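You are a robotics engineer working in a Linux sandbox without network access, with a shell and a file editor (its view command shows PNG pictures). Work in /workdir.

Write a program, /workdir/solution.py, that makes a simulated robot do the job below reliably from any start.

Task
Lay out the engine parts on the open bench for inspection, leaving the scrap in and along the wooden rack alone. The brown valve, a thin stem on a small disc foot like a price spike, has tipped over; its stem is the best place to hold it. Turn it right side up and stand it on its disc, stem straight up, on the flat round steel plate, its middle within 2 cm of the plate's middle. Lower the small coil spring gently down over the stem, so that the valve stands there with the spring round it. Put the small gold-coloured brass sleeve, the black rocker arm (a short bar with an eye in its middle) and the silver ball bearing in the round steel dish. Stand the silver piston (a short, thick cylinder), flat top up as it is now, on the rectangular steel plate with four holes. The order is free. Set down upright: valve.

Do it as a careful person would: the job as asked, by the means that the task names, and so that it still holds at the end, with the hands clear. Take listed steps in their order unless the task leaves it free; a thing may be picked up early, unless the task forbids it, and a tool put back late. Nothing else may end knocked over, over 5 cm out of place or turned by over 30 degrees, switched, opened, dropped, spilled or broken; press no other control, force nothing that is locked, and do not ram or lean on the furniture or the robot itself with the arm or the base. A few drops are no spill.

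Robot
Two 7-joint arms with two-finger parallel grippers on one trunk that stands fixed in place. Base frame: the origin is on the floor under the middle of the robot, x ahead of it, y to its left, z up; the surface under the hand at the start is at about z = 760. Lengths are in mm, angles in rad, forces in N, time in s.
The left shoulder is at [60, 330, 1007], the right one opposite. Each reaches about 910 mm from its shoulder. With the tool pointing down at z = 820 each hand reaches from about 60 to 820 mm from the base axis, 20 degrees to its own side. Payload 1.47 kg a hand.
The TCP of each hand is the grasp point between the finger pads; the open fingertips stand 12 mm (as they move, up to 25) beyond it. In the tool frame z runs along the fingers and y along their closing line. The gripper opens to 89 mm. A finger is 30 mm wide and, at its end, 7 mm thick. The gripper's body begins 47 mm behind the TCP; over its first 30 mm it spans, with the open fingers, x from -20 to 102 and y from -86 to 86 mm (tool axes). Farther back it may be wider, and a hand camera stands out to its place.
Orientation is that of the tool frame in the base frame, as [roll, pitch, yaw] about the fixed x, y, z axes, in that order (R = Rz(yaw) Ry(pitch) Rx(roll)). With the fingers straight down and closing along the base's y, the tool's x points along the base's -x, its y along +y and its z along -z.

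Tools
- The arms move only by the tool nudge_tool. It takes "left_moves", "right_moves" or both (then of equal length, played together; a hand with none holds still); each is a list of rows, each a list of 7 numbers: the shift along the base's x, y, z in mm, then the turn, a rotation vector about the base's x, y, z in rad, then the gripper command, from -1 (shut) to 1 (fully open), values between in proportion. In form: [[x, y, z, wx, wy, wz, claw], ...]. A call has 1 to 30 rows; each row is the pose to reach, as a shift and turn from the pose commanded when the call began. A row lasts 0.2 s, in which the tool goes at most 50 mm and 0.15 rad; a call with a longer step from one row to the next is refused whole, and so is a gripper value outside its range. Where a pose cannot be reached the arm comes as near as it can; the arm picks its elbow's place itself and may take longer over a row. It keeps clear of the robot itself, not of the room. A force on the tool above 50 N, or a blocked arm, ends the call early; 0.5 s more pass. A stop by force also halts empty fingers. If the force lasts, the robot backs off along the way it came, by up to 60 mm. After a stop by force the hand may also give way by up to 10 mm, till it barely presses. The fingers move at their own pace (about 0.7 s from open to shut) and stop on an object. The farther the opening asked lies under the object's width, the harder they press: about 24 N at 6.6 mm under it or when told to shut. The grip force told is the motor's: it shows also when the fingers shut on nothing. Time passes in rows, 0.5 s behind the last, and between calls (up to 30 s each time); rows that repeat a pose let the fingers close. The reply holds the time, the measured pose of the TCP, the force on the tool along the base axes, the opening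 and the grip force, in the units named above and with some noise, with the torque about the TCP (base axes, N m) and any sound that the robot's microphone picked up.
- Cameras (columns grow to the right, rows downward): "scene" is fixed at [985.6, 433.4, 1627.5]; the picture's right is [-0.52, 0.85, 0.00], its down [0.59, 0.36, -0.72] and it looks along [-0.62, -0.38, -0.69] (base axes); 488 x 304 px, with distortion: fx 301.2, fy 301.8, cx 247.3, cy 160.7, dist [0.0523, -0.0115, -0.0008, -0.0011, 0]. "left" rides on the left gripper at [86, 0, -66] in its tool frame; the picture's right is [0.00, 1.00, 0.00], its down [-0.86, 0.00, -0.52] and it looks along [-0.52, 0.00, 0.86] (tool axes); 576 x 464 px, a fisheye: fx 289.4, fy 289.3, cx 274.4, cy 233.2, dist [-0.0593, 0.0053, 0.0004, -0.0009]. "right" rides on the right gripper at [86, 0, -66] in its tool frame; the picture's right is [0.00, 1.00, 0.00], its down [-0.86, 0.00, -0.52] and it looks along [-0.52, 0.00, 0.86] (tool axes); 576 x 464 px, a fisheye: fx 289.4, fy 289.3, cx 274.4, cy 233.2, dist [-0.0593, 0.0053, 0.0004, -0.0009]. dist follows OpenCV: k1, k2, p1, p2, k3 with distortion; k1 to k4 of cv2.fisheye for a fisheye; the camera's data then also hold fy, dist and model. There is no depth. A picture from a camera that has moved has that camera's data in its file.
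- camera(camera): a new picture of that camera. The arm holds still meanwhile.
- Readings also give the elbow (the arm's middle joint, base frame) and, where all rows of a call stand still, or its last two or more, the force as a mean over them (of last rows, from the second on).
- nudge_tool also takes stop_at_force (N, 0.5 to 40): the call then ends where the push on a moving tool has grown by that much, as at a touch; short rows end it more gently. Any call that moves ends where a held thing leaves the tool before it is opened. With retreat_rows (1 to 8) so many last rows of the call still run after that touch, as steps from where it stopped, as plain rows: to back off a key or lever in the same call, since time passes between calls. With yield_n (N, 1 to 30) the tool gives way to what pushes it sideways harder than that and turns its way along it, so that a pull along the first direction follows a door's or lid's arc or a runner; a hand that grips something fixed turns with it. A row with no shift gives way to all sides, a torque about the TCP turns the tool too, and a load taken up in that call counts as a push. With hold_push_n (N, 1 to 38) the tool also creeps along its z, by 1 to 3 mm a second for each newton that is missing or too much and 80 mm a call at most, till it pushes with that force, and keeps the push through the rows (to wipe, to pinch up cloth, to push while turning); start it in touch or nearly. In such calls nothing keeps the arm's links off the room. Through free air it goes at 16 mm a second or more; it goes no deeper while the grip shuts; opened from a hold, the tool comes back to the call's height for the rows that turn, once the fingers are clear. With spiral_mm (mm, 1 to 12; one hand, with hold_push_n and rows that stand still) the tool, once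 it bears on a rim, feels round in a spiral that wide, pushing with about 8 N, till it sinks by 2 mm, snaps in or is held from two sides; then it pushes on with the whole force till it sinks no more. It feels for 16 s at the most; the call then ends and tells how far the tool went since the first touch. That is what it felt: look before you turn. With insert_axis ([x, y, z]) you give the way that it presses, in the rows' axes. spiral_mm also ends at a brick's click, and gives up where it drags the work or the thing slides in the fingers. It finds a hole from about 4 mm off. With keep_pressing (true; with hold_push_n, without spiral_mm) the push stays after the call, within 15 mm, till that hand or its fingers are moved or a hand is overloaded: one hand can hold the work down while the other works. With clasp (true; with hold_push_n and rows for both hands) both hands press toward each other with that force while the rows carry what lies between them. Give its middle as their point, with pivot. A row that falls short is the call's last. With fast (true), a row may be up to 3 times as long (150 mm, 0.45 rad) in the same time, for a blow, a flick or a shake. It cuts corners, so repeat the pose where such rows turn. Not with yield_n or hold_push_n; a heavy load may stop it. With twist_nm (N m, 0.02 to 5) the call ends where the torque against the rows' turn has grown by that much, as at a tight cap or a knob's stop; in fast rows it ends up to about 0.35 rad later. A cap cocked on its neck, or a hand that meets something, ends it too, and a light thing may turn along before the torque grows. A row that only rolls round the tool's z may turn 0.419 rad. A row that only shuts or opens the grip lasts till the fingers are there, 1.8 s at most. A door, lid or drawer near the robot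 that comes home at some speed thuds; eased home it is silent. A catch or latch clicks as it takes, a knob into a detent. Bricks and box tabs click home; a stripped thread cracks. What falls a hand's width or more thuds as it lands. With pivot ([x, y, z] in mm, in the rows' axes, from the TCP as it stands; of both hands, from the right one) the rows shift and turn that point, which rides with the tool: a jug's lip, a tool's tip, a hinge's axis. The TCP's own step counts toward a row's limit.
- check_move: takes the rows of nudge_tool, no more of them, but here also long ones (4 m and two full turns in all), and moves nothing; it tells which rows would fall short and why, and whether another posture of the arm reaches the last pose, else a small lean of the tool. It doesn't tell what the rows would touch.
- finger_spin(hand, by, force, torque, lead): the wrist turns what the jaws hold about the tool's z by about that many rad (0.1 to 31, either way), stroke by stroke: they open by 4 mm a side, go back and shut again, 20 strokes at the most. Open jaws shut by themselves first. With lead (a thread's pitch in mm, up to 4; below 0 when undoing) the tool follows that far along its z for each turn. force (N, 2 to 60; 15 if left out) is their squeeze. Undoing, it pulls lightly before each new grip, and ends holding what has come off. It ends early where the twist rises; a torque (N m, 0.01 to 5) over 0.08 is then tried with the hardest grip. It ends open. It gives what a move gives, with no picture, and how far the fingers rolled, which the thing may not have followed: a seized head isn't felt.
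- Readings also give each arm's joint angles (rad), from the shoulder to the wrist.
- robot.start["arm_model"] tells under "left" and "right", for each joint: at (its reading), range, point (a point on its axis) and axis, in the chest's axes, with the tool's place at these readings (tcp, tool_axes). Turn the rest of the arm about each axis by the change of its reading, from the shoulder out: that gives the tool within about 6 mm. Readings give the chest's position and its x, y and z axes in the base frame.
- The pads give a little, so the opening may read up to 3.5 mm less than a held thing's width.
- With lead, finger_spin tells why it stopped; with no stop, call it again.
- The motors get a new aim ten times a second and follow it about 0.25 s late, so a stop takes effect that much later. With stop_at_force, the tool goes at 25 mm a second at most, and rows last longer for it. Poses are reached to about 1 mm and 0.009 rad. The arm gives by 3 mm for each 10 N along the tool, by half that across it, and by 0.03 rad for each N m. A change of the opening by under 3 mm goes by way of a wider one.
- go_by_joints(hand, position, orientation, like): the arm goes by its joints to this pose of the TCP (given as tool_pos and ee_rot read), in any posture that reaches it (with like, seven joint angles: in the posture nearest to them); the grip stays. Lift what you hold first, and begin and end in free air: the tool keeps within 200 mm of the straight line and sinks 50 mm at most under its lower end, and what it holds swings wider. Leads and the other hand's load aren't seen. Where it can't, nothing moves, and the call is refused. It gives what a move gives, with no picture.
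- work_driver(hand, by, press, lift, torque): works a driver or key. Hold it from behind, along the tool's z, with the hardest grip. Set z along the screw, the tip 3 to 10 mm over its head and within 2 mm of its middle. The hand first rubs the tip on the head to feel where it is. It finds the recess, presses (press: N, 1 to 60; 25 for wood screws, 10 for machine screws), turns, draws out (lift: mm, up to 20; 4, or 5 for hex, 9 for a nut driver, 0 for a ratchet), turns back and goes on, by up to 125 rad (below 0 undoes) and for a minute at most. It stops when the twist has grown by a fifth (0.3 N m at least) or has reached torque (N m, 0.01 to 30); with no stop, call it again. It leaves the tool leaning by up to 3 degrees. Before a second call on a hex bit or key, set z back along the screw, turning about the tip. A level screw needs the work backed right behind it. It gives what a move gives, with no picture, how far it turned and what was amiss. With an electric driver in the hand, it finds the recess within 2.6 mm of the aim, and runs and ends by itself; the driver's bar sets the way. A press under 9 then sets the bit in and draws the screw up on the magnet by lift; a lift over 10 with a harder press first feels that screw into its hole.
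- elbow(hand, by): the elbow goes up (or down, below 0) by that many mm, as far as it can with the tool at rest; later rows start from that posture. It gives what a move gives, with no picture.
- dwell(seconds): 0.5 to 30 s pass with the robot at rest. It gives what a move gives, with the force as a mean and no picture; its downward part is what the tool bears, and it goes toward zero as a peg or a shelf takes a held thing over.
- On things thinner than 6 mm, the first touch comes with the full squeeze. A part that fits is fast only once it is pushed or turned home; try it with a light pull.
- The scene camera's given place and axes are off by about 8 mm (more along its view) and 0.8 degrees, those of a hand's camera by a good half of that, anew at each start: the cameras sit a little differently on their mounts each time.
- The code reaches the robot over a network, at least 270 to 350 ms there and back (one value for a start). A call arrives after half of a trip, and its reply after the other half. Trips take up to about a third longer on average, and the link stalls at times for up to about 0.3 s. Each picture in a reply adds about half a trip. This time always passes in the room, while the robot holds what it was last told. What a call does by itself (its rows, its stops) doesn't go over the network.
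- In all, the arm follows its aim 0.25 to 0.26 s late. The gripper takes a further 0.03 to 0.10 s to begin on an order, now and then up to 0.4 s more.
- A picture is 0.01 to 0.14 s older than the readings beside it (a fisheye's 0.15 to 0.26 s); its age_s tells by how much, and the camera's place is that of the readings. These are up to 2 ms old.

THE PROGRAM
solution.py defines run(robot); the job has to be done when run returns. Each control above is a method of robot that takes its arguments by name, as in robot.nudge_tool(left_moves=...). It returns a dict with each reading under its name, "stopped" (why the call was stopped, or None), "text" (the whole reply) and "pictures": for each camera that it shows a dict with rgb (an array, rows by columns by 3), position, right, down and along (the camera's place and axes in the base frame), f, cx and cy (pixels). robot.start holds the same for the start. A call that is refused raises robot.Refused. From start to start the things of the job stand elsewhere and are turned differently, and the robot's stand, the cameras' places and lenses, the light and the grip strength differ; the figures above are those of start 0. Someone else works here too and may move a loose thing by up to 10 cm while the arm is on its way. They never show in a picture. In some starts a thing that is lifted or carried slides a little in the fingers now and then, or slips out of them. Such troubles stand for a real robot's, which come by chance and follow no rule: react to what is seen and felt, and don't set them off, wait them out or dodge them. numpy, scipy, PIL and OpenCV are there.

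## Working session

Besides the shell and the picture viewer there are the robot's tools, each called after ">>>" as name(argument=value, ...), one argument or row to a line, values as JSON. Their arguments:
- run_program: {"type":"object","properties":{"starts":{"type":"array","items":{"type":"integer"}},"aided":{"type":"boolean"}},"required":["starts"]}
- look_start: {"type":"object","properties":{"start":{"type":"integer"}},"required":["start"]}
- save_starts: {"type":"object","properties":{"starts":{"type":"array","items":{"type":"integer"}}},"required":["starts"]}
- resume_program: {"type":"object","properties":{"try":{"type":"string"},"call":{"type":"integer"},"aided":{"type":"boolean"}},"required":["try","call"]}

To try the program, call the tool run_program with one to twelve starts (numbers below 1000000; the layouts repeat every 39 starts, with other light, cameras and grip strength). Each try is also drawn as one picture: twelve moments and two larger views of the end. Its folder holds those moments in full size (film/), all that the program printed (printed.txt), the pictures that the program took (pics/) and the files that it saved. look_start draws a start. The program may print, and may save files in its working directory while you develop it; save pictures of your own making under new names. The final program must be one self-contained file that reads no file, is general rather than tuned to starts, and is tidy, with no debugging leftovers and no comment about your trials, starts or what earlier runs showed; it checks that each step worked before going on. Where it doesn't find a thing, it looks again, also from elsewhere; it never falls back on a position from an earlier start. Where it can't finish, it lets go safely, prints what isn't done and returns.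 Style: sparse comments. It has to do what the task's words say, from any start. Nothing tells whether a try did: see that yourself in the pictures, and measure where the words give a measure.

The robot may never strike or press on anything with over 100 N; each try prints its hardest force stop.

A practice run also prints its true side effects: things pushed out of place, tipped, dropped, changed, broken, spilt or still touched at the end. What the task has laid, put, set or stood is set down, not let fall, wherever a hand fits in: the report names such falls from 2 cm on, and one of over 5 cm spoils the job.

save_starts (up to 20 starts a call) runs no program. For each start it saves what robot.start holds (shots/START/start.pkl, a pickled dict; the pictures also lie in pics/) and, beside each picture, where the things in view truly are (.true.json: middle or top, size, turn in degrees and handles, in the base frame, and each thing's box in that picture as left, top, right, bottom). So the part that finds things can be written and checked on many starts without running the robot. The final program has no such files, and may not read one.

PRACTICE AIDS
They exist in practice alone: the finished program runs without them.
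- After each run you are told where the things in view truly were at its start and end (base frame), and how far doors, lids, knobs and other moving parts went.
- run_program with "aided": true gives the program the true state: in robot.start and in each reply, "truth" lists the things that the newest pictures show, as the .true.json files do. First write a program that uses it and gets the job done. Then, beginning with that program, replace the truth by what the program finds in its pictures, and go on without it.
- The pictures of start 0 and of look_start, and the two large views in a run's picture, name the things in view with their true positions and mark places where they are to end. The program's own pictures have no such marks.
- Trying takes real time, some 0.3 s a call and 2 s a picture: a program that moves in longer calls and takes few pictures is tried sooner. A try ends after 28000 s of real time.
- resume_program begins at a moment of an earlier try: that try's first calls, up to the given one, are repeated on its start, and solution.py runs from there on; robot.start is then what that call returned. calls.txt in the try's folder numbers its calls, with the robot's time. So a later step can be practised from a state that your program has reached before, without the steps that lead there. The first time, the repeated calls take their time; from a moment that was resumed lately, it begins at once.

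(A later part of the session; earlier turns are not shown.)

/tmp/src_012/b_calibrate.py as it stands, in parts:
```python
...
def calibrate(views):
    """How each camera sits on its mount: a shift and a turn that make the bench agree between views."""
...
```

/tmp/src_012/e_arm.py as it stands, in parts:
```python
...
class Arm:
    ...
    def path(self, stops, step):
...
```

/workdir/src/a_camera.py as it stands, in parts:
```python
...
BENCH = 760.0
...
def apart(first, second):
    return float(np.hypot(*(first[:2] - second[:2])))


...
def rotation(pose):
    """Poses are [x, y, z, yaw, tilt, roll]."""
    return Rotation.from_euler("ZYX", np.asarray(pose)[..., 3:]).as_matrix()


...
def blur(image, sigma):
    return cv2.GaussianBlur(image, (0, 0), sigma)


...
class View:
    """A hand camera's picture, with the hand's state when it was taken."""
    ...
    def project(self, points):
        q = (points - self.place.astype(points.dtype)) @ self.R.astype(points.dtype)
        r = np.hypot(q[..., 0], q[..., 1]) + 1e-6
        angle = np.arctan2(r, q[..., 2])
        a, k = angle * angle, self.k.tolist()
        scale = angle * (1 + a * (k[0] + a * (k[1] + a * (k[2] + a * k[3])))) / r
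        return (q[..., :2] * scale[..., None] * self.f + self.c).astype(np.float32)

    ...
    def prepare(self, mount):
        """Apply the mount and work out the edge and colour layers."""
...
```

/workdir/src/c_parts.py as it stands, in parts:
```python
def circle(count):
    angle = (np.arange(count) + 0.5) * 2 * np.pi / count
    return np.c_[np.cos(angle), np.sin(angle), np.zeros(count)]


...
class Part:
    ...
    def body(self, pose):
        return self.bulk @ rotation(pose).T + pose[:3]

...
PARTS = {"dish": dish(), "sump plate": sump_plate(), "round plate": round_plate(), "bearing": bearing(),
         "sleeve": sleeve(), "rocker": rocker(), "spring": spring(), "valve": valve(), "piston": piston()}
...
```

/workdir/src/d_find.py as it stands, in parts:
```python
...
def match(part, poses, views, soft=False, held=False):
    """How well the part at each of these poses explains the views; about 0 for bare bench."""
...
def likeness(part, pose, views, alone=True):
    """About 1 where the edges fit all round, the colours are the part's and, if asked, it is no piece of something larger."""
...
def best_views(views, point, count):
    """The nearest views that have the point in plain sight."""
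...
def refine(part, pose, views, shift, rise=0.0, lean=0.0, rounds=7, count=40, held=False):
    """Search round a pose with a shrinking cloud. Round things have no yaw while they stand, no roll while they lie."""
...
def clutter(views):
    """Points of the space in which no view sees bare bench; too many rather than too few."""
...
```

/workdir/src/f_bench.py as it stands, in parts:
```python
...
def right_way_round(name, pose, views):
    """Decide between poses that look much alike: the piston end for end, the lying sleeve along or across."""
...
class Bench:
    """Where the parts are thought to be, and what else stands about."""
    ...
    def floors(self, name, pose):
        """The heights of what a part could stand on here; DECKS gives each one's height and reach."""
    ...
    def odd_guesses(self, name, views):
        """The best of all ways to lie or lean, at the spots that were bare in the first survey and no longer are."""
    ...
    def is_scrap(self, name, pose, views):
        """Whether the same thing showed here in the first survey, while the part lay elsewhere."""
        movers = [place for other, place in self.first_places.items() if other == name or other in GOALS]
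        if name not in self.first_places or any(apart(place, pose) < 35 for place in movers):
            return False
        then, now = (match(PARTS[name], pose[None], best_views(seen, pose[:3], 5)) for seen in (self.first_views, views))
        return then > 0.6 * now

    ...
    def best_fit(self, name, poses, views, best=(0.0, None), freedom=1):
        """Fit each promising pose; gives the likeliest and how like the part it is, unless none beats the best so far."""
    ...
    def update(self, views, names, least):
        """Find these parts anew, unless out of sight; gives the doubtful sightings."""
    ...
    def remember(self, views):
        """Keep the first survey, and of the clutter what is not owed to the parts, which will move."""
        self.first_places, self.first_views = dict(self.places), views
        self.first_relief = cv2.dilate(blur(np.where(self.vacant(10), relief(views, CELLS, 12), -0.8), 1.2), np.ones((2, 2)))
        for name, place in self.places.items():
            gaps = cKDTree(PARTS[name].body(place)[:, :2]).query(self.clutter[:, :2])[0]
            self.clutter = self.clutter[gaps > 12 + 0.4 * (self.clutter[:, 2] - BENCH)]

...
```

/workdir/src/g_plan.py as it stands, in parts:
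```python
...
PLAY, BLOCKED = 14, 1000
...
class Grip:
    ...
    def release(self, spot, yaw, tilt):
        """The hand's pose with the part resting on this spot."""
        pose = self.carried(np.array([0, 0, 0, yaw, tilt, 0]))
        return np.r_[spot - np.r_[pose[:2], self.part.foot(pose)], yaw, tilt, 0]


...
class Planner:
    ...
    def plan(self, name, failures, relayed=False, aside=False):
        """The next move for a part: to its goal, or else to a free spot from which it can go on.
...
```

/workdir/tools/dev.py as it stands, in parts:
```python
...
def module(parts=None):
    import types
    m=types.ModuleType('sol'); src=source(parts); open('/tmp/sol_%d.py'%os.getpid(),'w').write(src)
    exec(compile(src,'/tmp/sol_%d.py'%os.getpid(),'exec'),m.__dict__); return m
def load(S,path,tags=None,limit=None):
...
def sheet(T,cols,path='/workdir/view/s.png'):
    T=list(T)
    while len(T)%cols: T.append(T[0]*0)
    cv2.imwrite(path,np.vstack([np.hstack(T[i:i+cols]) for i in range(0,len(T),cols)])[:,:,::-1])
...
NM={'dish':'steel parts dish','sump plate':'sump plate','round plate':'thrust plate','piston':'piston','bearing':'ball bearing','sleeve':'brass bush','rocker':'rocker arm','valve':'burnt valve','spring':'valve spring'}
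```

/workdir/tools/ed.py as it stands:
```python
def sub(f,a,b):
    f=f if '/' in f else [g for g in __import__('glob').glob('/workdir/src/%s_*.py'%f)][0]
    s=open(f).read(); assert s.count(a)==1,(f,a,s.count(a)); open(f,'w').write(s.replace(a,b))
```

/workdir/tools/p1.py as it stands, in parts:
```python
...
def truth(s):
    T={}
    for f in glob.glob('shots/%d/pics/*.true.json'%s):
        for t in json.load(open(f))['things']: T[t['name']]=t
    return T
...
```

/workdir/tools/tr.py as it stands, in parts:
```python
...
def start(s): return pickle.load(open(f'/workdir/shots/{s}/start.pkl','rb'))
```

```bash
cd /workdir; cat src/h_job.py; cat tools/build.py tools/spy.py; cat runs/014_start77/notes.txt
```

```text
LOOKOUTS = {
    "left": [(380, 130, 1000, 0.3, 0.2), (330, 400, 990, 1.2, 0.3), (500, 440, 990, 2.1, 0.4),
             (700, 360, 990, 3.1, 0.5), (740, 120, 990, 2.9, 0.5), (540, 170, 990, 2.4, 0.5)],
    "right": [(380, -360, 1000, -0.7, 0.3), (330, -100, 990, -0.6, 0.3), (480, -40, 990, -1.6, 0.4),
              (660, -140, 990, -2.9, 0.5), (540, -340, 990, -2.6, 0.5), (380, -300, 990, -3.4, 0.5)]}
MOVES_PER_PART, FAILURES_PER_PART, TIME_LIMIT = 16, 7, 3600


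class Job:
    def __init__(self, robot):
        self.robot, self.bench = robot, Bench()
        self.arms = [Arm(robot, hand) for hand in ("left", "right")]
        self.planner, self.mounts = Planner(self.bench, self.arms), None
        self.moves, self.failures = dict.fromkeys(GOALS, 0), dict.fromkeys(GOALS, 0)
        self.fallen, self.relayed, self.lost = set(), set(), set()

    def call(self, arm):
        """Make room for one arm."""
        for other in self.arms:
            if other is not arm:
                other.park()

    def look(self, arm):
        view = arm.look()
        if self.mounts:
            view.prepare(self.mounts[arm.hand])
        return view

    def tour(self, stops):
        """A view from each (arm, pose) that can be reached."""
        views = []
        for arm in sorted(self.arms, key=lambda arm: arm.parked):
            for pose in (pose for owner, pose in stops if owner is arm):
                with suppress(Trouble):
                    self.call(arm)
                    arm.swing(pose)
                    if arm.claw < 1:
                        arm.fingers(89)
                    views.append(self.look(arm))
        return views

    def lookouts(self, turn=0.0):
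        """The poses that overlook the bench, turned about each arm's shoulder."""
        spin = rotation([0, 0, 0, turn, 0, 0])
        return [(arm, np.r_[arm.shoulder + spin @ (pose[:3] - arm.shoulder), pose[3] + turn, pose[4], 0])
                for arm in self.arms for pose in LOOKOUTS[arm.hand]]

    def close_ups(self, point):
        """Two poses for a nearer, slanting look at a point, away from anything tall."""
        arm = min(self.arms, key=lambda arm: apart(point, arm.shoulder))
        tall, stops = self.bench.clutter[self.bench.clutter[:, 2] > BENCH + 130], []
        for turn in (2.2, 4.1, 1.2, 5.1):
            yaw = arm.bearing(point) + arm.side * turn
            for back, tilt in ((30, 0), (45, 0.35)):
                pose = np.r_[point[:2] - back * np.array([np.cos(yaw), np.sin(yaw)]), HIGH - 10, yaw, tilt, 0]
                if (np.hypot(*(tall - set_back(pose, 0)[:3]).T[:2]) < 160).sum() < 40 and arm.reaches([pose]):
                    stops.append((arm, pose))
                    break
        return stops[:2]

    def study(self, views, least):
        """Bring the places up to date; doubtful sightings get a closer look."""
        doubts = self.bench.update(views, PARTS, least)
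        nearer = self.tour([stop for pose in doubts.values() for stop in self.close_ups(pose)])
        if nearer:
            views += nearer
            self.bench.update(views, doubts, least)

    def first_survey(self):
        views = self.tour(self.lookouts())
        self.mounts = calibrate(views)
        for view in views:
            view.prepare(self.mounts[view.hand])
        self.bench.clutter = clutter(views)
        self.search([], views)
        self.bench.remember(views)

    def search(self, stops, views):
        """Look from these poses, then from more and more others while a part is missing."""
        rest = [stop for stop in self.lookouts() if not views and not any(np.allclose(stop[1], pose) for _, pose in stops)]
        for batch, least in ((stops, 0.52), (rest, 0.52), (self.lookouts(0.2), 0.42), (self.lookouts(-0.17), 0.32)):
            if batch or batch is stops:
                views += self.tour(batch)
                self.study(views, least)
            missing = set(PARTS) - set(self.bench.places)
            if missing <= self.lost:
                break
        self.lost = missing

    def look_round(self, points, count):
        stops = self.lookouts()
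        chosen = {n for point in points for n in np.argsort([apart(pose, point) for _, pose in stops])[:count]}
        self.search([stops[n] for n in sorted(chosen)], [])

    def pick(self, move):
        arm, name, places, hold = move.arm, move.name, self.bench.places, move.hold
        self.call(arm)
        arm.swing(set_back(move.grasp, HIGH - move.grasp[2]))
        arm.fingers(hold.width + hold.play)
        hover = set_back(move.grasp, 88)
        level = hover * [1, 1, 1, 1, hover[4] > 0, 1]
        arm.move(level if arm.reaches([level]) else hover)
        before, places[name] = places[name], self.bench.sighted(name, self.look(arm), -0.1)
        turned = wrap(heading(name, places[name]) - heading(name, before)) * askew(name, before)
        grasp = hold._replace(yaw=move.grasp[3] + turned).hand(name, places[name])
        thin = name == "valve" and lies(before)
        if arm.lower(grasp, 6 * thin) > 6:
            raise Trouble("the fingers met something on their way down to the %s" % name)
        self.bench.sighted(name, self.look(arm), -0.1)
        arm.fingers(0)
        grip = Grip(name, places[name], arm.actual(), hold.width)
        if not grip.least < arm.opening < hold.width + 5:
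            raise Trouble("the fingers did not close on the %s" % name)
        arm.grip = grip

    def carry(self, arm, end):
        routes = self.planner.routes(arm, arm.grip, arm.pose, end)
        poses = next((poses for poses in routes if arm.reaches(poses[::-3])), routes[0])
        if poses[0, 2] > arm.pose[2] + 3:
            arm.move(poses[0], step=15)
        arm.move(*poses[1:], step=30)

    def deliver(self, move):
        arm, name, places = move.arm, move.name, self.bench.places
        spot, (yaw, tilt) = move.spot.copy(), move.release[3:5]
        self.carry(arm, set_back(move.release, 0))
        view = self.look(arm)
        if move.goal:
            before, places[move.goal] = places[move.goal], self.bench.sighted(move.goal, view)
            spot[:2] += places[move.goal][:2] - before[:2]
        if name in ("valve", "spring"):
            hand = arm.actual()
            arm.grip = Grip(name, refine(PARTS[name], arm.grip.carried(hand), [view], 1.5, 5, 0.05, held=True), hand, arm.grip.width)
        release = arm.grip.release(spot, yaw, tilt)
        self.carry(arm, release)
        self.set_down(arm, release, 7 if move.goal == "dish" else PLAY)

    def set_down(self, arm, release, play):
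        grip = arm.grip
        if arm.lower(release, 10) > min(grip.part.height, 35):
            raise Trouble("the %s met something on its way down" % grip.name)
        pose = grip.carried(arm.actual())
        pose[2] = grip.carried(release)[2]
        arm.grip = None
        arm.fingers(grip.width + play)
        self.bench.trust(grip.name, pose)
        self.fallen.discard(grip.name)
        arm.move(raised(arm.pose, 88), step=12)

    def let_go(self, arm, back):
        """Set what is held back down where it came from, or else where the hand is."""
        with suppress(Trouble):
            self.carry(arm, back)
            self.set_down(arm, back, PLAY)
        if arm.grip:
            grip, arm.grip = arm.grip, None
            self.fallen.add(grip.name)
            self.bench.places.pop(grip.name, None)
            if arm.opening > 1:
                with suppress(Trouble):
                    arm.move(raised(arm.pose, BENCH + 5 - arm.pose[2]), step=4, guard=3)
            arm.fingers(grip.width + PLAY)

    def perform(self, move):
        arm, name = move.arm, move.name
        self.moves[name] += 1
        self.relayed.discard(name)
        try:
            self.pick(move)
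            self.deliver(move)
            view = self.look(arm)
            for thing in filter(None, (name, move.goal)):
                self.bench.trust(thing, self.bench.sighted(thing, view))
            if not move.goal and abs(move.release[4] - move.grasp[4]) < 0.1:
                self.relayed.add(name)
        except Trouble as trouble:
            print("Looking again:", trouble)
            if isinstance(trouble, Slipped):
                arm.grip = None
                self.fallen.add(name)
                self.bench.places.pop(name)
            else:
                self.failures[name] += 1
            spot = arm.pose
            if arm.grip:
                self.let_go(arm, move.grasp)
            arm.fingers(move.hold.width + move.hold.play)
            self.look_round([spot, arm.pose], 4)

    def left_over(self):
        """A part that fell counts only once it has been set down again."""
        return [name for name in GOALS if name in self.fallen or not self.bench.in_place(name)]

    def worth_trying(self, name):
        return (self.moves[name] < MOVES_PER_PART and self.failures[name] < FAILURES_PER_PART
                and max(arm.reading["t"] for arm in self.arms) < TIME_LIMIT)

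    def next_move(self):
        places, left, blocked = self.bench.places, self.left_over(), []
        for name in left:
            ready = name in places and GOALS[name] in places and not (name == "spring" and "valve" in left)
            if ready and self.worth_trying(name):
                move = self.planner.plan(name, self.failures[name], name in self.relayed)
                if move and move.cost < BLOCKED:
                    return move
                blocked += [move] * bool(move)
        if blocked and "spring" in places and "spring" in left and "spring" not in self.relayed:
            move = self.planner.plan("spring", self.failures["spring"], aside=True)
            if move and move.cost < BLOCKED and self.worth_trying("spring"):
                return move
        return min(blocked, key=lambda move: move.cost, default=None)

    def work(self):
        for arm in self.arms:
            with suppress(Trouble):
                arm.park()
        self.first_survey()
        checked = True
        while (move := self.next_move()) or not checked:
            if move:
                self.perform(move)
            else:
                self.lost.clear()
                self.look_round([self.bench.places[goal] for goal in set(GOALS.values()) if goal in self.bench.places], 3)
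            checked = not move

    def withdraw(self):
        for arm in self.arms:
            with suppress(Trouble, self.robot.Refused):
                if arm.grip:
                    self.let_go(arm, arm.pose)
                arm.park()


def run(robot):
    job = Job(robot)
    try:
        job.work()
    except Exception as error:
        print("Stopped early:", repr(error))
    job.withdraw()
    left = job.left_over()
    print("Not done: " + ", ".join(left) if left else "All parts are laid out.")
import sys; sys.path.insert(0,'/workdir/tools')
from dev import source
s=source()
for x in sys.argv[1:]: s+='\n\n'+open('/workdir/tools/%s.py'%x).read()
open('/workdir/solution.py','w').write(s); compile(s,'solution.py','exec'); print(len(s.split('\n')),'lines')
def _spy():
    import functools
    np.set_printoptions(precision=1,suppress=True,linewidth=200)
    G=globals(); ST={}; G['TIME_LIMIT']=1500
    def tr(n):
        t=ST['P'].T.get(NM[n]); return t
    def err(n,pose):
        t=tr(n)
        if not t or pose is None: return '' if pose is None else '%s'%(pose[:3])
        return 'e%s dt%.0f'%(pose[:3]-t['centre'],np.degrees(slant(pose))-t['tilt'])
    def wrapm(cls,name,before=None,after=None):
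        f=getattr(cls,name)
        def g(self,*a,**k):
            if before: before(self,*a,**k)
            try: r=f(self,*a,**k)
            except Trouble as e:
                if not getattr(e,'told',0): e.told=1; ST['P'].say('  TROUBLE in',name,e)
                raise
            if after: after(r,self,*a,**k)
            return r
        setattr(cls,name,g)
    say=lambda *a: ST['P'].say(*a)
    def b_perform(j,m): say('MOVE',m.name,m.arm.hand,'->',m.goal,'cost %.0f'%m.cost,np.round(m.grasp[:3]),'%.2f %.2f'%tuple(m.grasp[3:5]),np.round(m.release[:3]),'%.2f %.2f'%tuple(m.release[3:5]),m.hold[2:],'cpu %.0f'%time.process_time()); ST['P'].tag='job '+m.name
    wrapm(Job,'perform',b_perform)
    L=G['likeness']
    def lk(*a,**k): ST['L']=r=L(*a,**k); return r
    G['likeness']=lk
    def sighted(self,name,view,least=0.2,f=Bench.sighted):
        try: r=f(self,name,view,least)
        except Trouble: say('   sighted FAIL',name,'L%.2f'%ST.get('L',-9),err(name,self.places[name]),'pic',ST['n']); raise
        say('   sighted',name,'L%.2f'%ST['L'],err(name,r),'pic',ST['n']); return r
    Bench.sighted=sighted
    def a_loc(r,b,name,o): ST.setdefault('loc',[]).append('%s %.2f %s'%(name,r[0],err(name,r[1]) if r[0]<.8 or name in GOALS and (r[1] is None or not tr(name) or apart(r[1],np.array(tr(name)['centre']))>2.5 or slant(r[1])>.05) else ''))
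    wrapm(Bench,'judge',None,lambda r,b,name,s,l,d:a_loc(s,b,name,None))
    wrapm(Bench,'update',None,lambda r,b,v,n,l:say('UPDATE',len(v),'views:',' | '.join(ST.pop('loc',[])),'cpu %.0f'%time.process_time()))
    wrapm(Job,'tour',lambda j,s:setattr(ST['P'],'tag','survey'))
    wrapm(Arm,'lower',None,lambda r,a,p,b:say('   lower %.1f'%r,'xy',a.measured()[0][:2]-p[:2],'F',a.reading[a.hand+'_wrist_force']))
    wrapm(Job,'pick',None,lambda r,j,m:say('   opening',m.arm.opening))
    wrapm(Job,'set_down',lambda j,a,r,p:say('   held',err(a.grip.name,a.grip.carried(ST['hand'])) if 'hand' in ST else '','lean %.2f'%a.grip.lean,a.grip.offset))
    wrapm(Job,'carry'); wrapm(Job,'deliver'); wrapm(Arm,'swing')
    def a_look(v,a):
        ST['n']=ST.get('n',0)+1; ST['hand']=a.actual(); ST.setdefault('views',[]).append(dict(hand=a.hand,load=v.load,tag=ST['P'].tag))
    wrapm(Arm,'look',None,a_look)
    W=Job.work
    def work(j):
        ST['job']=j
        try: W(j)
        except Exception: say(traceback.format_exc()); raise
    Job.work=work
    R=G['run']
    def run(robot):
        ST['P']=P=Proxy(robot)
        if 'prelude' in G:
            try: G['prelude'](P)
            except Exception: say(traceback.format_exc())
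            P.start=dict(P.start,**{k:v for k,v in P.last.items() if k!='arm_model'})
        R(P); P.save(); j=ST['job']
        pickle.dump(dict(mounts=j.mounts,views=ST['views'],places=j.bench.places,clutter=j.bench.clutter),open('state.pkl','wb'))
        say('END cpu %.0f'%time.process_time())
    G['run']=run
_spy()
  41.4 UPDATE 12 views: dish 0.94  | sump plate 0.93  | round plate 1.06  | bearing 0.96  | sleeve 0.96  | rocker 0.93  | spring 0.72 e[-0.5  0.1  0. ] dt0 | valve 0.96  | piston 0.93  cpu 44
  82.8 UPDATE 14 views: spring 0.79 e[-1.  -0.4  0. ] dt0 cpu 53
  82.8 MESS valve wall
  97.9    sighted valve L0.80 e[-1.5  0.2  0. ] dt0 pic 15
 106.3    lower 0.2 xy [-0.4 -0.3] F [-0.1, 0.1, -0.7]
 106.3    sighted valve L0.99 e[-1.9  0.7  0. ] dt0 pic 16
 108.5    opening 5.9
 108.5 wall clearance 110.37047968136979
 117.7    held e[ -97.5 -327.7  -43. ] dt0 lean 0.00 [  0.1  -0.6 -25. ]
 122.8    lower -0.5 xy [-0.7 -0.5] F [0.4, 0.9, 1.0]
 132.6 mess trouble the left arm was held up
 153.4 UPDATE 4 views: dish 1.22  | sump plate 1.31  | round plate 1.29  | sleeve 1.12  | rocker 1.24  | spring 1.17  | valve 0.00  | piston 1.15  | valve 0.00  cpu 69
 195.2 UPDATE 12 views: dish 1.23  | sump plate 1.25  | round plate 1.33  | bearing 1.24  | sleeve 1.26  | rocker 1.21  | spring 1.06  | valve 0.00  | piston 1.27  | valve 0.15 e[-2.5  2.5 -0.4] dt0 cpu 90
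 224.7 UPDATE 14 views: valve 0.00  | valve 0.09 e[-3.4  7.  -6. ] dt-4 cpu 109
```

```bash
cd /workdir; ls runs/014_start77/pics | grep png | tr '\n' ' '; cat runs/014_start77/pics/131_right.json | head -c 1500; python3 - <<'E'
import cv2,glob,numpy as np,os
fs=sorted(glob.glob('runs/014_start77/pics/*.png'))
print(len(fs))
sel=fs[19:23]+fs[31:36]
ims=[cv2.imread(f) for f in sel]
for im,f in zip(ims,sel): cv2.putText(im,os.path.basename(f),(5,20),0,0.7,(0,255,255),2)
cv2.imwrite('view/s.png',np.vstack([np.hstack(ims[i:i+3]) for i in (0,3,6)]))
E
```

```text
000_left.png 000_right.png 000_scene.png 005_left.png 007_left.png 010_left.png 012_left.png 014_left.png 017_left.png 021_right.png 023_right.png 026_right.png 028_right.png 031_right.png 034_right.png 038_left.png 041_left.png 046_left.png 050_left.png 070_left.png 072_left.png 074_left.png 077_left.png 080_left.png 082_left.png 086_right.png 088_right.png 090_right.png 092_right.png 095_right.png 097_right.png 101_left.png 103_left.png 106_left.png 108_left.png 110_left.png 112_left.png 114_left.png 117_left.png 120_right.png 122_right.png 124_right.png 126_right.png 129_right.png 131_right.png {"position": [411.9, -240.3, 1090.3], "right": [-0.0584, -0.9983, -0.0015], "down": [-0.9973, 0.0583, 0.0438], "along": [-0.0437, 0.004, -0.9991], "f": 289.4, "cx": 274.4, "cy": 233.2, "fy": 289.3, "dist": [-0.0593, 0.0053, 0.0004, -0.0009], "model": "fisheye", "age_s": 0.231}45
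```

View /workdir/view/s.png

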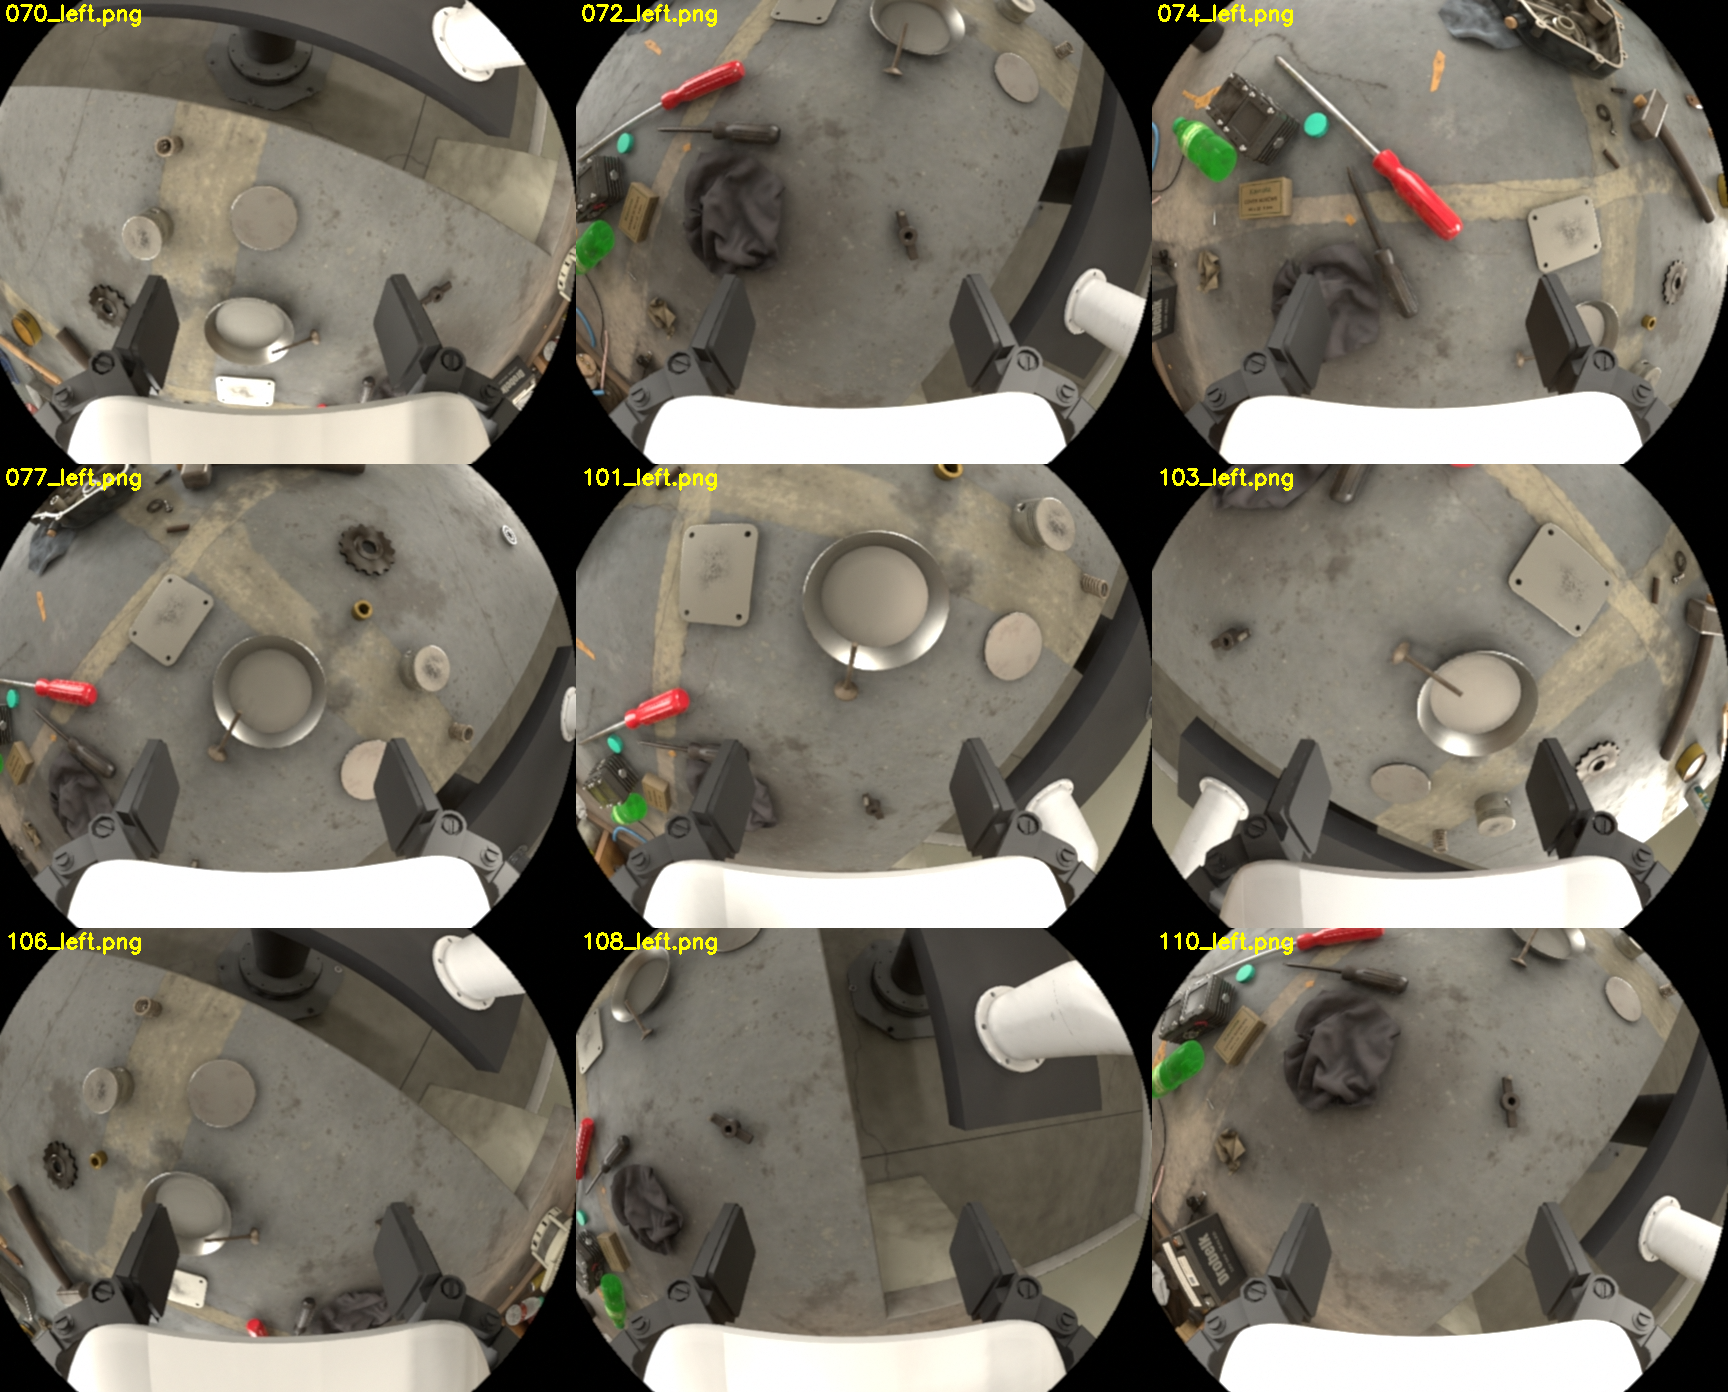

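```bash
cd /workdir; export OMP_NUM_THREADS=1 OPENBLAS_NUM_THREADS=1; cat > tools/j1.py <<'E'
import sys; sys.path.insert(0,'/workdir/tools')
from dev import *
import json
def jviews(S,d):
    V=[]
    M=S.Rotation.from_matrix(np.array([[0,1,0],[-0.857,0,-0.515],[-0.515,0,0.857]]).T).as_matrix()
    for f in sorted(glob.glob(d+'/pics/*.png')):
        if '/000_' in f: continue
        p=json.load(open(f[:-3]+'json')); p['rgb']=cv2.imread(f)[:,:,::-1].copy()
        R=S.Rotation.from_matrix(np.array([p['right'],p['down'],p['along']]).T).as_matrix()@M.T
        v=S.View('left' if 'left' in f else 'right',p,np.array(p['position'])-R@[86,0,-66],R,89); v.rgb=p['rgb']; V.append(v)
    return V
if __name__=='__main__':
    S=module(); np.set_printoptions(precision=2,suppress=True,linewidth=200)
    V=jviews(S,'runs/014_start77'); m=S.calibrate(V[:12])
    for v in V: v.prepare(m[v.hand])
    B=S.Bench(); B.clutter=S.clutter(V[:12]); B.update(V[:14],S.PARTS,.52); B.remember(V[:14])
    B.places.pop('valve')
    W=V[16:30]
    for W in (V[16:20],V[16:28],V[16:30]):
        g=B.odd_guesses('valve',W)
        for p in g[:3]: print(p)
        r=B.best_fit('valve',g,W,freedom=3); print(r)
        if r[1] is not None: best=r[1]
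    near=S.best_views(W,best[:3],5); P=S.PARTS['valve']
    p=S.refine(P,best,near,3,3,.1,rounds=10,count=100)
    for q in (best,p):
        print(q,S.match(P,q[None],near),S.likeness(P,q,near),S.likeness(P,q,near,False),S.match(S.STEM,np.r_[q[:3]+29*S.rotation(q)[:,2],q[3:]][None],near),B.is_scrap('valve',q,near))
    T=[]
    for v in near:
        c=v.project(p[:3]); im=cv2.resize(cv2.getRectSubPix(v.rgb,(100,100),tuple(map(float,c))),None,fx=3.5,fy=3.5,interpolation=cv2.INTER_CUBIC)
        for u in (v.project(P.body(p))-c+50)*3.5: cv2.circle(im,tuple(map(int,u)),0,(0,255,0))
        T.append(im)
    sheet(T,5)
    import resource; print(resource.getrusage(0).ru_maxrss/1e3,'MB',len(V))
E
python3 tools/j1.py
```

```text
[275.   115.   767.3    5.24   1.71   0.  ]
[265.  130.  789.1   5.5   1.    0. ]
[275.   120.   767.3    5.24   1.71   0.  ]
(0.0, None)
[560.   230.   789.1    4.97   1.     0.  ]
[ 285.   -175.    779.48    2.36    1.35    0.  ]
[565.   230.   767.3    5.76   1.71   0.  ]
(0.14686543234442836, array([562.5 , 218.49, 786.64,   5.02,   1.09,   0.  ]))
[560.   230.   779.48   4.97   1.35   0.  ]
[270.   145.   767.3    3.14   1.71   0.  ]
[265.   145.   767.3    3.14   1.71   0.  ]
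(0.0852345991267921, array([561.58, 223.03, 781.03,   5.01,   1.01,   0.  ]))
[561.58 223.03 781.03   5.01   1.01   0.  ] [0.59] 0.5060171351960183 0.5060171351960183 [0.07] [False]
[563.33 217.42 785.81   5.01   1.07   0.  ] [0.72] 0.9192188837343993 0.9192188837343993 [-0.05] [False]
900.856 MB 42
```

View /workdir/view/s.png

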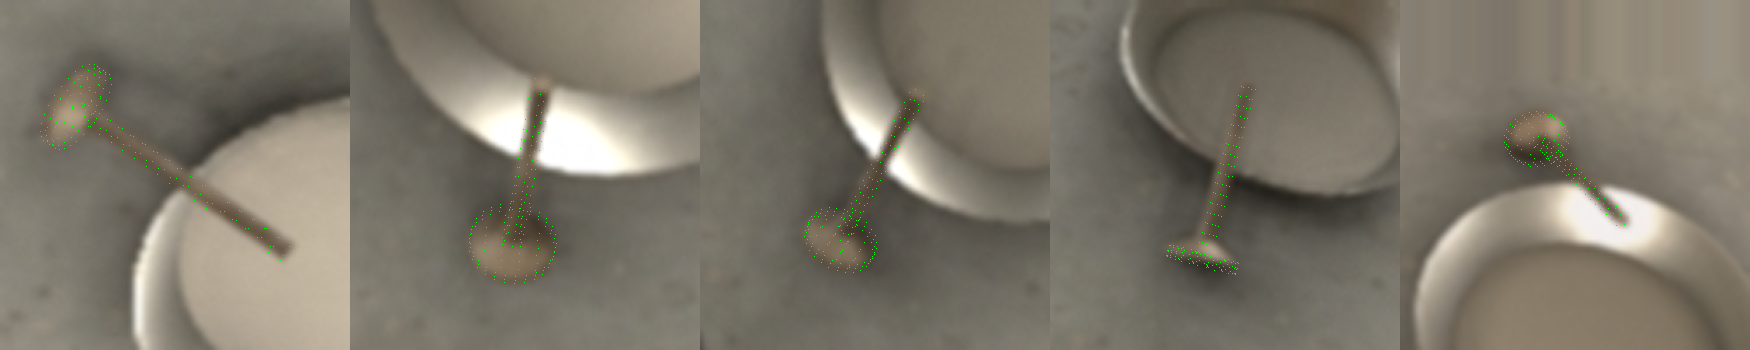

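```bash
cd /workdir; export OMP_NUM_THREADS=1 OPENBLAS_NUM_THREADS=1; cp -r src /tmp/src_014; cat tools/ed.py; python3 - <<'E'
import sys; sys.path.insert(0,'tools')
from ed import sub
sub('f','''            poses[:, 2] += self.floors(name, spot).min() - BENCH
''','''            poses[:, 2] += self.floors(name, spot).min() - BENCH
            poses[:, :2] += 22 * rotation(poses)[:, :2, 2] * (name == "valve")
''')
sub('f','''                pose = right_way_round(name, refine(part, pose, near, 2.5, 2.5, lean, rounds=5, count=26), near)
''','''                for _ in range(freedom):
                    pose = refine(part, pose, near, 2.5, 2.5, lean, rounds=5, count=26)
                pose = right_way_round(name, pose, near)
''')
sub('a','''        self.marked = np.maximum((blur(self.busy, 2) - 0.42) / 0.15, tinted).clip(-1, 1)
''','''        self.marked = np.maximum((blur(self.busy, 2) - 0.42) / 0.15, tinted).clip(-1, 1)
        del self.log
''')
E
time python3 tools/j1.py
```

```text
def sub(f,a,b):
    f=f if '/' in f else [g for g in __import__('glob').glob('/workdir/src/%s_*.py'%f)][0]
    s=open(f).read(); assert s.count(a)==1,(f,a,s.count(a)); open(f,'w').write(s.replace(a,b))
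[564.79 217.12 789.1    4.97   1.     0.  ]
[259.95  78.86 777.93   1.83   2.05   0.  ]
[254.11  83.87 767.3    2.09   1.71   0.  ]
(0.7682788828314804, array([563.16, 217.96, 784.85,   5.02,   1.08,   0.  ]))
[564.79 217.12 789.1    4.97   1.     0.  ]
[564.79 212.12 789.1    4.97   1.     0.  ]
[565.56 219.27 779.48   4.97   1.35   0.  ]
(0.7853129504916457, array([563.26, 217.58, 785.77,   5.02,   1.09,   0.  ]))
[564.79 217.12 789.1    4.97   1.     0.  ]
[564.79 212.12 789.1    4.97   1.     0.  ]
[564.79 222.12 789.1    4.97   1.     0.  ]
(0.920039493744808, array([563.32, 217.41, 785.88,   5.01,   1.07,   0.  ]))
[563.32 217.41 785.88   5.01   1.07   0.  ] [0.72] 0.9190488486467578 0.9190488486467578 [-0.05] [False]
[563.37 217.34 785.91   5.01   1.07   0.  ] [0.72] 0.921870334608818 0.921870334608818 [-0.05] [False]
741.884 MB 42
real	0m52.233s
user	0m52.115s
sys	0m1.123s
```

```bash
cd /workdir; cat tools/p1.py; ls shots | tr '\n' ' '; grep -h -A3 "MESSED valve" runs/*/notes.txt | cut -c1-220 | head -60
```

```text
import sys; sys.path.insert(0,'/workdir/tools')
from dev import *
import json
S=module('abcdefg')
def truth(s):
    T={}
    for f in glob.glob('shots/%d/pics/*.true.json'%s):
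        for t in json.load(open(f))['things']: T[t['name']]=t
    return T
def one(s):
    class R: start=pickle.load(open('shots/%d/start.pkl'%s,'rb'))
    arms=[S.Arm(R,h) for h in('left','right')]; B=S.Bench(); T=truth(s); miss=''
    fs=[f for f in glob.glob('view/bench*.pkl') if int(f[10:-4])%39==s]
    if fs: B.places,B.clutter=pickle.load(open(fs[0],'rb'))
    for n in S.PARTS:
        if n in B.places: continue
        if NM[n] not in T: miss+=' MISSING '+n; continue
        t=T[NM[n]]; c=np.array(t['centre'],float); c[2]=t['foot_top_z'][0]+S.PARTS[n].height/2
        B.places[n]=np.r_[c,np.radians(t['yaw']),0,0]
    if miss: return '%d'%s+miss
    P=S.Planner(B,arms); out='%2d%s'%(s,'c' if fs else ' '); t0=time.process_time()
    rel=set()
    for k in range(14):
        if os.environ.get("V"): print({n:B.places[n][[0,1,3]].round(1).tolist() for n in ("dish","rocker","bearing","sleeve")})
        todo=[n for n in S.GOALS if not B.in_place(n) and (n!='spring' or B.in_place('valve'))]
        if not todo: break
        for n in todo:
            m=P.plan(n,0,n in rel)
            if m and m.cost<1000: break
            out+=' [%s %s]'%(n[:3],m and int(m.cost))
        else: out+=' STUCK'; break
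        g=S.Grip(n,B.places[n],m.grasp,m.hold.width); r=P.routes(m.arm,g,m.grasp,S.set_back(m.release,0))[0]; B.places[n]=g.carried(m.release)
        rel=rel|{n} if not m.goal and abs(m.release[4]-m.grasp[4])<.1 else rel-{n}
        out+=' %s%s%s%d'%(n[:3],m.arm.hand[0].upper(),'>' if m.goal else '~',m.cost)+('t%.2f'%m.grasp[4] if m.grasp[4] else '')+('*%d,%d,%d'%m.hold[2:] if m.hold.play<14 or m.hold.width==60 else '')+'/%d'%np.median([g.part.foot(g.carried(p))-760 for p in r])
    return out+' %.0fs'%(time.process_time()-t0)
if __name__=='__main__':
    from multiprocessing import Pool
    with Pool(2) as P:
        for o in P.imap(one,[int(a) for a in sys.argv[1:]] or range(39)): print(o,flush=True)
0 1 10 11 12 13 14 15 16 17 18 19 2 20 21 22 23 24 25 26 27 28 29 3 30 31 32 33 34 35 36 37 38 39 4 5 6 7 8 9  328.4 MESSED valve {'centre': [371.0, -22.0, 768.0], 'tilt': 98}
 328.4 MESS DONE
 328.4 MOVE piston right -> None cost 48 [652. -44. 799.] -0.77 -0.30 [ 574. -247.  787.] -1.57 1.27 cpu 175
 357.0    sighted piston L0.68 e[ 2.7 -0.1  0. ] dt0 pic 36
--
 202.4 MESSED valve {'centre': [357.0, -206.0, 767.0], 'tilt': 98}
 202.4 MESS spring edge
 224.8    sighted spring L1.03 e[-0.3 -1.1  0. ] dt0 pic 29
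 233.2    lower 0.3 xy [1.  0.3] F [0.3, 0.3, 0.5]
--
 701.8 MESSED valve {'centre': [418.0, 74.0, 797.0], 'tilt': 17}
 701.8 MESS sleeve rim
 738.1    sighted sleeve L1.02 e[-0.8 -0.1  0. ] dt0 pic 97
 746.9    lower -1.2 xy [0.3 0.6] F [-0.2, 0.5, 0.0]
--
 105.2 MESSED valve {'centre': [395.0, -55.0, 767.0], 'tilt': 98}
 105.2 MESS sleeve tip
 105.2 MOVE sleeve right -> None cost 16 [424.  23. 789.] -2.09 -0.15 [470. -70. 780.] -1.57 1.15 cpu 53
 119.4    sighted sleeve L1.02 e[-0.  -1.2  0. ] dt0 pic 17
--
 314.9 MESSED valve {'centre': [532.0, 104.0, 768.0], 'tilt': 98}
 314.9 MESS DONE
 314.9 MOVE piston left -> None cost 72 [485.  -5. 799.] 1.56 -0.30 [418.  91. 787.] 4.71 1.27 cpu 148
 353.5    sighted FAIL piston L0.14 e[-0.4 -0.5 -1. ] dt0 pic 38
--
 184.9 MESSED valve {'centre': [346.0, 128.0, 767.0], 'tilt': 98}
 184.9 MESS sleeve rim
 203.9    sighted sleeve L0.96 e[ 0.  -1.7  0. ] dt0 pic 25
 212.2    lower 0.4 xy [1.  0.1] F [0.2, 0.7, -0.7]
--
 116.3 MESSED valve {'centre': [431.0, -109.0, 767.0], 'tilt': 98}
 116.3 MESS sleeve rim
 131.7    sighted sleeve L0.99 e[ 0.4 -1.1  0. ] dt0 pic 19
 140.3    lower -0.4 xy [0.8 0.2] F [-0.1, -0.8, -0.4]
--
 229.1 MESSED valve {'centre': [344.0, -29.0, 767.0], 'tilt': 98}
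 229.1 MESS DONE
 229.1 MOVE piston left -> sump plate cost 1 [ 591. -127.  796.] 2.09 0.00 [613. 235. 804.] 2.09 0.00 cpu 71
 240.5    sighted piston L0.95 e[-0.9 -0.1  0.5] dt0 pic 27
--
 122.9 MESSED valve {'centre': [351.0, 118.0, 767.0], 'tilt': 98}
 122.9 MESS bearing rim
 122.9 MESS sleeve tip
 122.9 MOVE sleeve left -> None cost 31 [ 328. -156.  789.] 3.40 -0.15 [513. 167. 780.] 4.19 1.15 cpu 77
--
 262.7 MESSED valve {'centre': [420.0, -58.0, 767.0], 'tilt': 98}
 262.7 MESS DONE
 262.7 MOVE piston left -> sump plate cost 0 [598. 111. 796.] 2.36 0.00 [682. 271. 804.] 2.36 0.00 cpu 106
 274.0    sighted piston L0.82 e[0.6 0.1 0.5] dt0 pic 31
--
 132.9 MESSED valve {'centre': [378.0, 154.0, 767.0], 'tilt': 98}
 132.9 MESS spring rim
 147.7    sighted spring L0.94 e[ 0.3 -0.5  0. ] dt0 pic 21
 156.1    lower -0.4 xy [-1.2 -0. ] F [0.3, -1.2, -0.2]
--
 115.4 MESSED valve {'centre': [464.0, 239.0, 795.0], 'tilt': 0}
 115.4 MESS sleeve tip
 115.4 MOVE sleeve left -> None cost 18 [369. -88. 789.] 1.83 -0.15 [392. 216. 780.] 4.71 1.15 (22, 14, 0) cpu 52
 132.4    sighted sleeve L0.98 e[-0.8 -0.1  0. ] dt0 pic 19
```

```bash
cd /workdir; export OMP_NUM_THREADS=1 OPENBLAS_NUM_THREADS=1; cat > tools/p2.py <<'E'
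import sys; sys.path.insert(0,'/workdir/tools')
from p1 import *
np.set_printoptions(precision=2,suppress=True,linewidth=200)
def setup(s):
    class R: start=pickle.load(open('shots/%d/start.pkl'%s,'rb'))
    arms=[S.Arm(R,h) for h in('left','right')]; B=S.Bench(); T=truth(s)
    fs=[f for f in glob.glob('view/bench*.pkl') if int(f[10:-4])%39==s]
    if fs: B.places,B.clutter=pickle.load(open(fs[0],'rb'))
    for n in S.PARTS:
        if n in B.places: continue
        t=T[NM[n]]; c=np.array(t['centre'],float); c[2]=t['foot_top_z'][0]+S.PARTS[n].height/2
        B.places[n]=np.r_[c,np.radians(t['yaw']),0,0]
    return B,S.Planner(B,arms)
if __name__=='__main__':
    B,P=setup(38); d=B.places['dish']; print(d)
    r=S.apart(d,np.array([563.3,217.4]))
    for a in np.arange(8)*np.pi/4:
        B.places['valve']=np.r_[d[0]-r*np.cos(a),d[1]-r*np.sin(a),785.9,a,1.07,0]
        m=P.plan('valve',0); print('%.2f'%a,m and (int(m.cost),m.arm.hand,m.goal,m.grasp,m.release[3:5],m.hold[2:]))
E
python3 tools/p2.py
```

```text
[568.   152.   773.     0.26   0.     0.  ]
0.00 (1039, 'left', 'round plate', array([512.69, 152.  , 805.84,   3.14,  -0.15,   0.  ]), array([3.14, 0.92]), (5, 14, 0))
0.79 (1037, 'right', 'round plate', array([528.89, 112.89, 805.84,  -2.36,  -0.15,   0.  ]), array([-2.88,  0.92]), (5, 14, 0))
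1.57 (1036, 'right', 'round plate', array([568.  ,  96.69, 805.84,  -1.57,  -0.15,   0.  ]), array([-1.57,  0.92]), (5, 14, 0))
2.36 (1044, 'left', 'round plate', array([607.11, 112.89, 805.84,   5.5 ,  -0.15,   0.  ]), array([5.24, 0.92]), (5, 14, 0))
3.14 (1042, 'left', 'round plate', array([623.31, 152.  , 805.84,   0.  ,  -0.15,   0.  ]), array([0.  , 0.92]), (5, 14, 0))
3.93 (1039, 'left', 'round plate', array([607.11, 191.11, 805.84,   0.79,  -0.15,   0.  ]), array([0.79, 0.92]), (5, 14, 0))
4.71 (1037, 'left', 'round plate', array([568.  , 207.31, 805.84,   1.57,  -0.15,   0.  ]), array([1.57, 0.92]), (5, 14, 0))
5.50 (1038, 'left', 'round plate', array([528.89, 191.11, 805.84,   2.36,  -0.15,   0.  ]), array([2.09, 0.92]), (5, 14, 0))
```

```bash
cd /workdir; export OMP_NUM_THREADS=1 OPENBLAS_NUM_THREADS=1; python3 - <<'E'
import sys; sys.path.insert(0,'tools')
from ed import sub
sub('g','''    fits = [(0, PLAY, 0), (9, 8, 0)] + [(20, 8, 8), (20, 8, -8)] * (not turn)
''','''    fits = [(0, PLAY, 0), (9, 8, 0)] + [(20, 8, 8), (20, 8, -8)] * (not turn) + [(25, PLAY, -21)] * (name == "valve" and 0 < turn < 1.45)
''')
E
python3 tools/p2.py; python3 tools/build.py proxy mess spy
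```

```text
[568.   152.   773.     0.26   0.     0.  ]
0.00 (43, 'left', 'round plate', array([533.69, 152.  , 805.84,   3.14,  -0.15,   0.  ]), array([3.14, 0.92]), (5, 14, -21))
0.79 (44, 'right', 'round plate', array([543.74, 127.74, 805.84,  -2.36,  -0.15,   0.  ]), array([-2.88,  0.92]), (5, 14, -21))
1.57 (43, 'right', 'round plate', array([568.  , 117.69, 805.84,  -1.57,  -0.15,   0.  ]), array([-1.57,  0.92]), (5, 14, -21))
2.36 (49, 'left', 'round plate', array([592.26, 127.74, 805.84,   5.5 ,  -0.15,   0.  ]), array([5.24, 0.92]), (5, 14, -21))
3.14 (47, 'left', 'round plate', array([602.31, 152.  , 805.84,   0.  ,  -0.15,   0.  ]), array([0.  , 0.92]), (5, 14, -21))
3.93 (46, 'left', 'round plate', array([592.26, 176.26, 805.84,   0.79,  -0.15,   0.  ]), array([0.79, 0.92]), (5, 14, -21))
4.71 (44, 'left', 'round plate', array([568.  , 186.31, 805.84,   1.57,  -0.15,   0.  ]), array([1.57, 0.92]), (5, 14, -21))
5.50 (43, 'left', 'round plate', array([543.74, 176.26, 805.84,   2.36,  -0.15,   0.  ]), array([2.09, 0.92]), (5, 14, -21))
1589 lines
```

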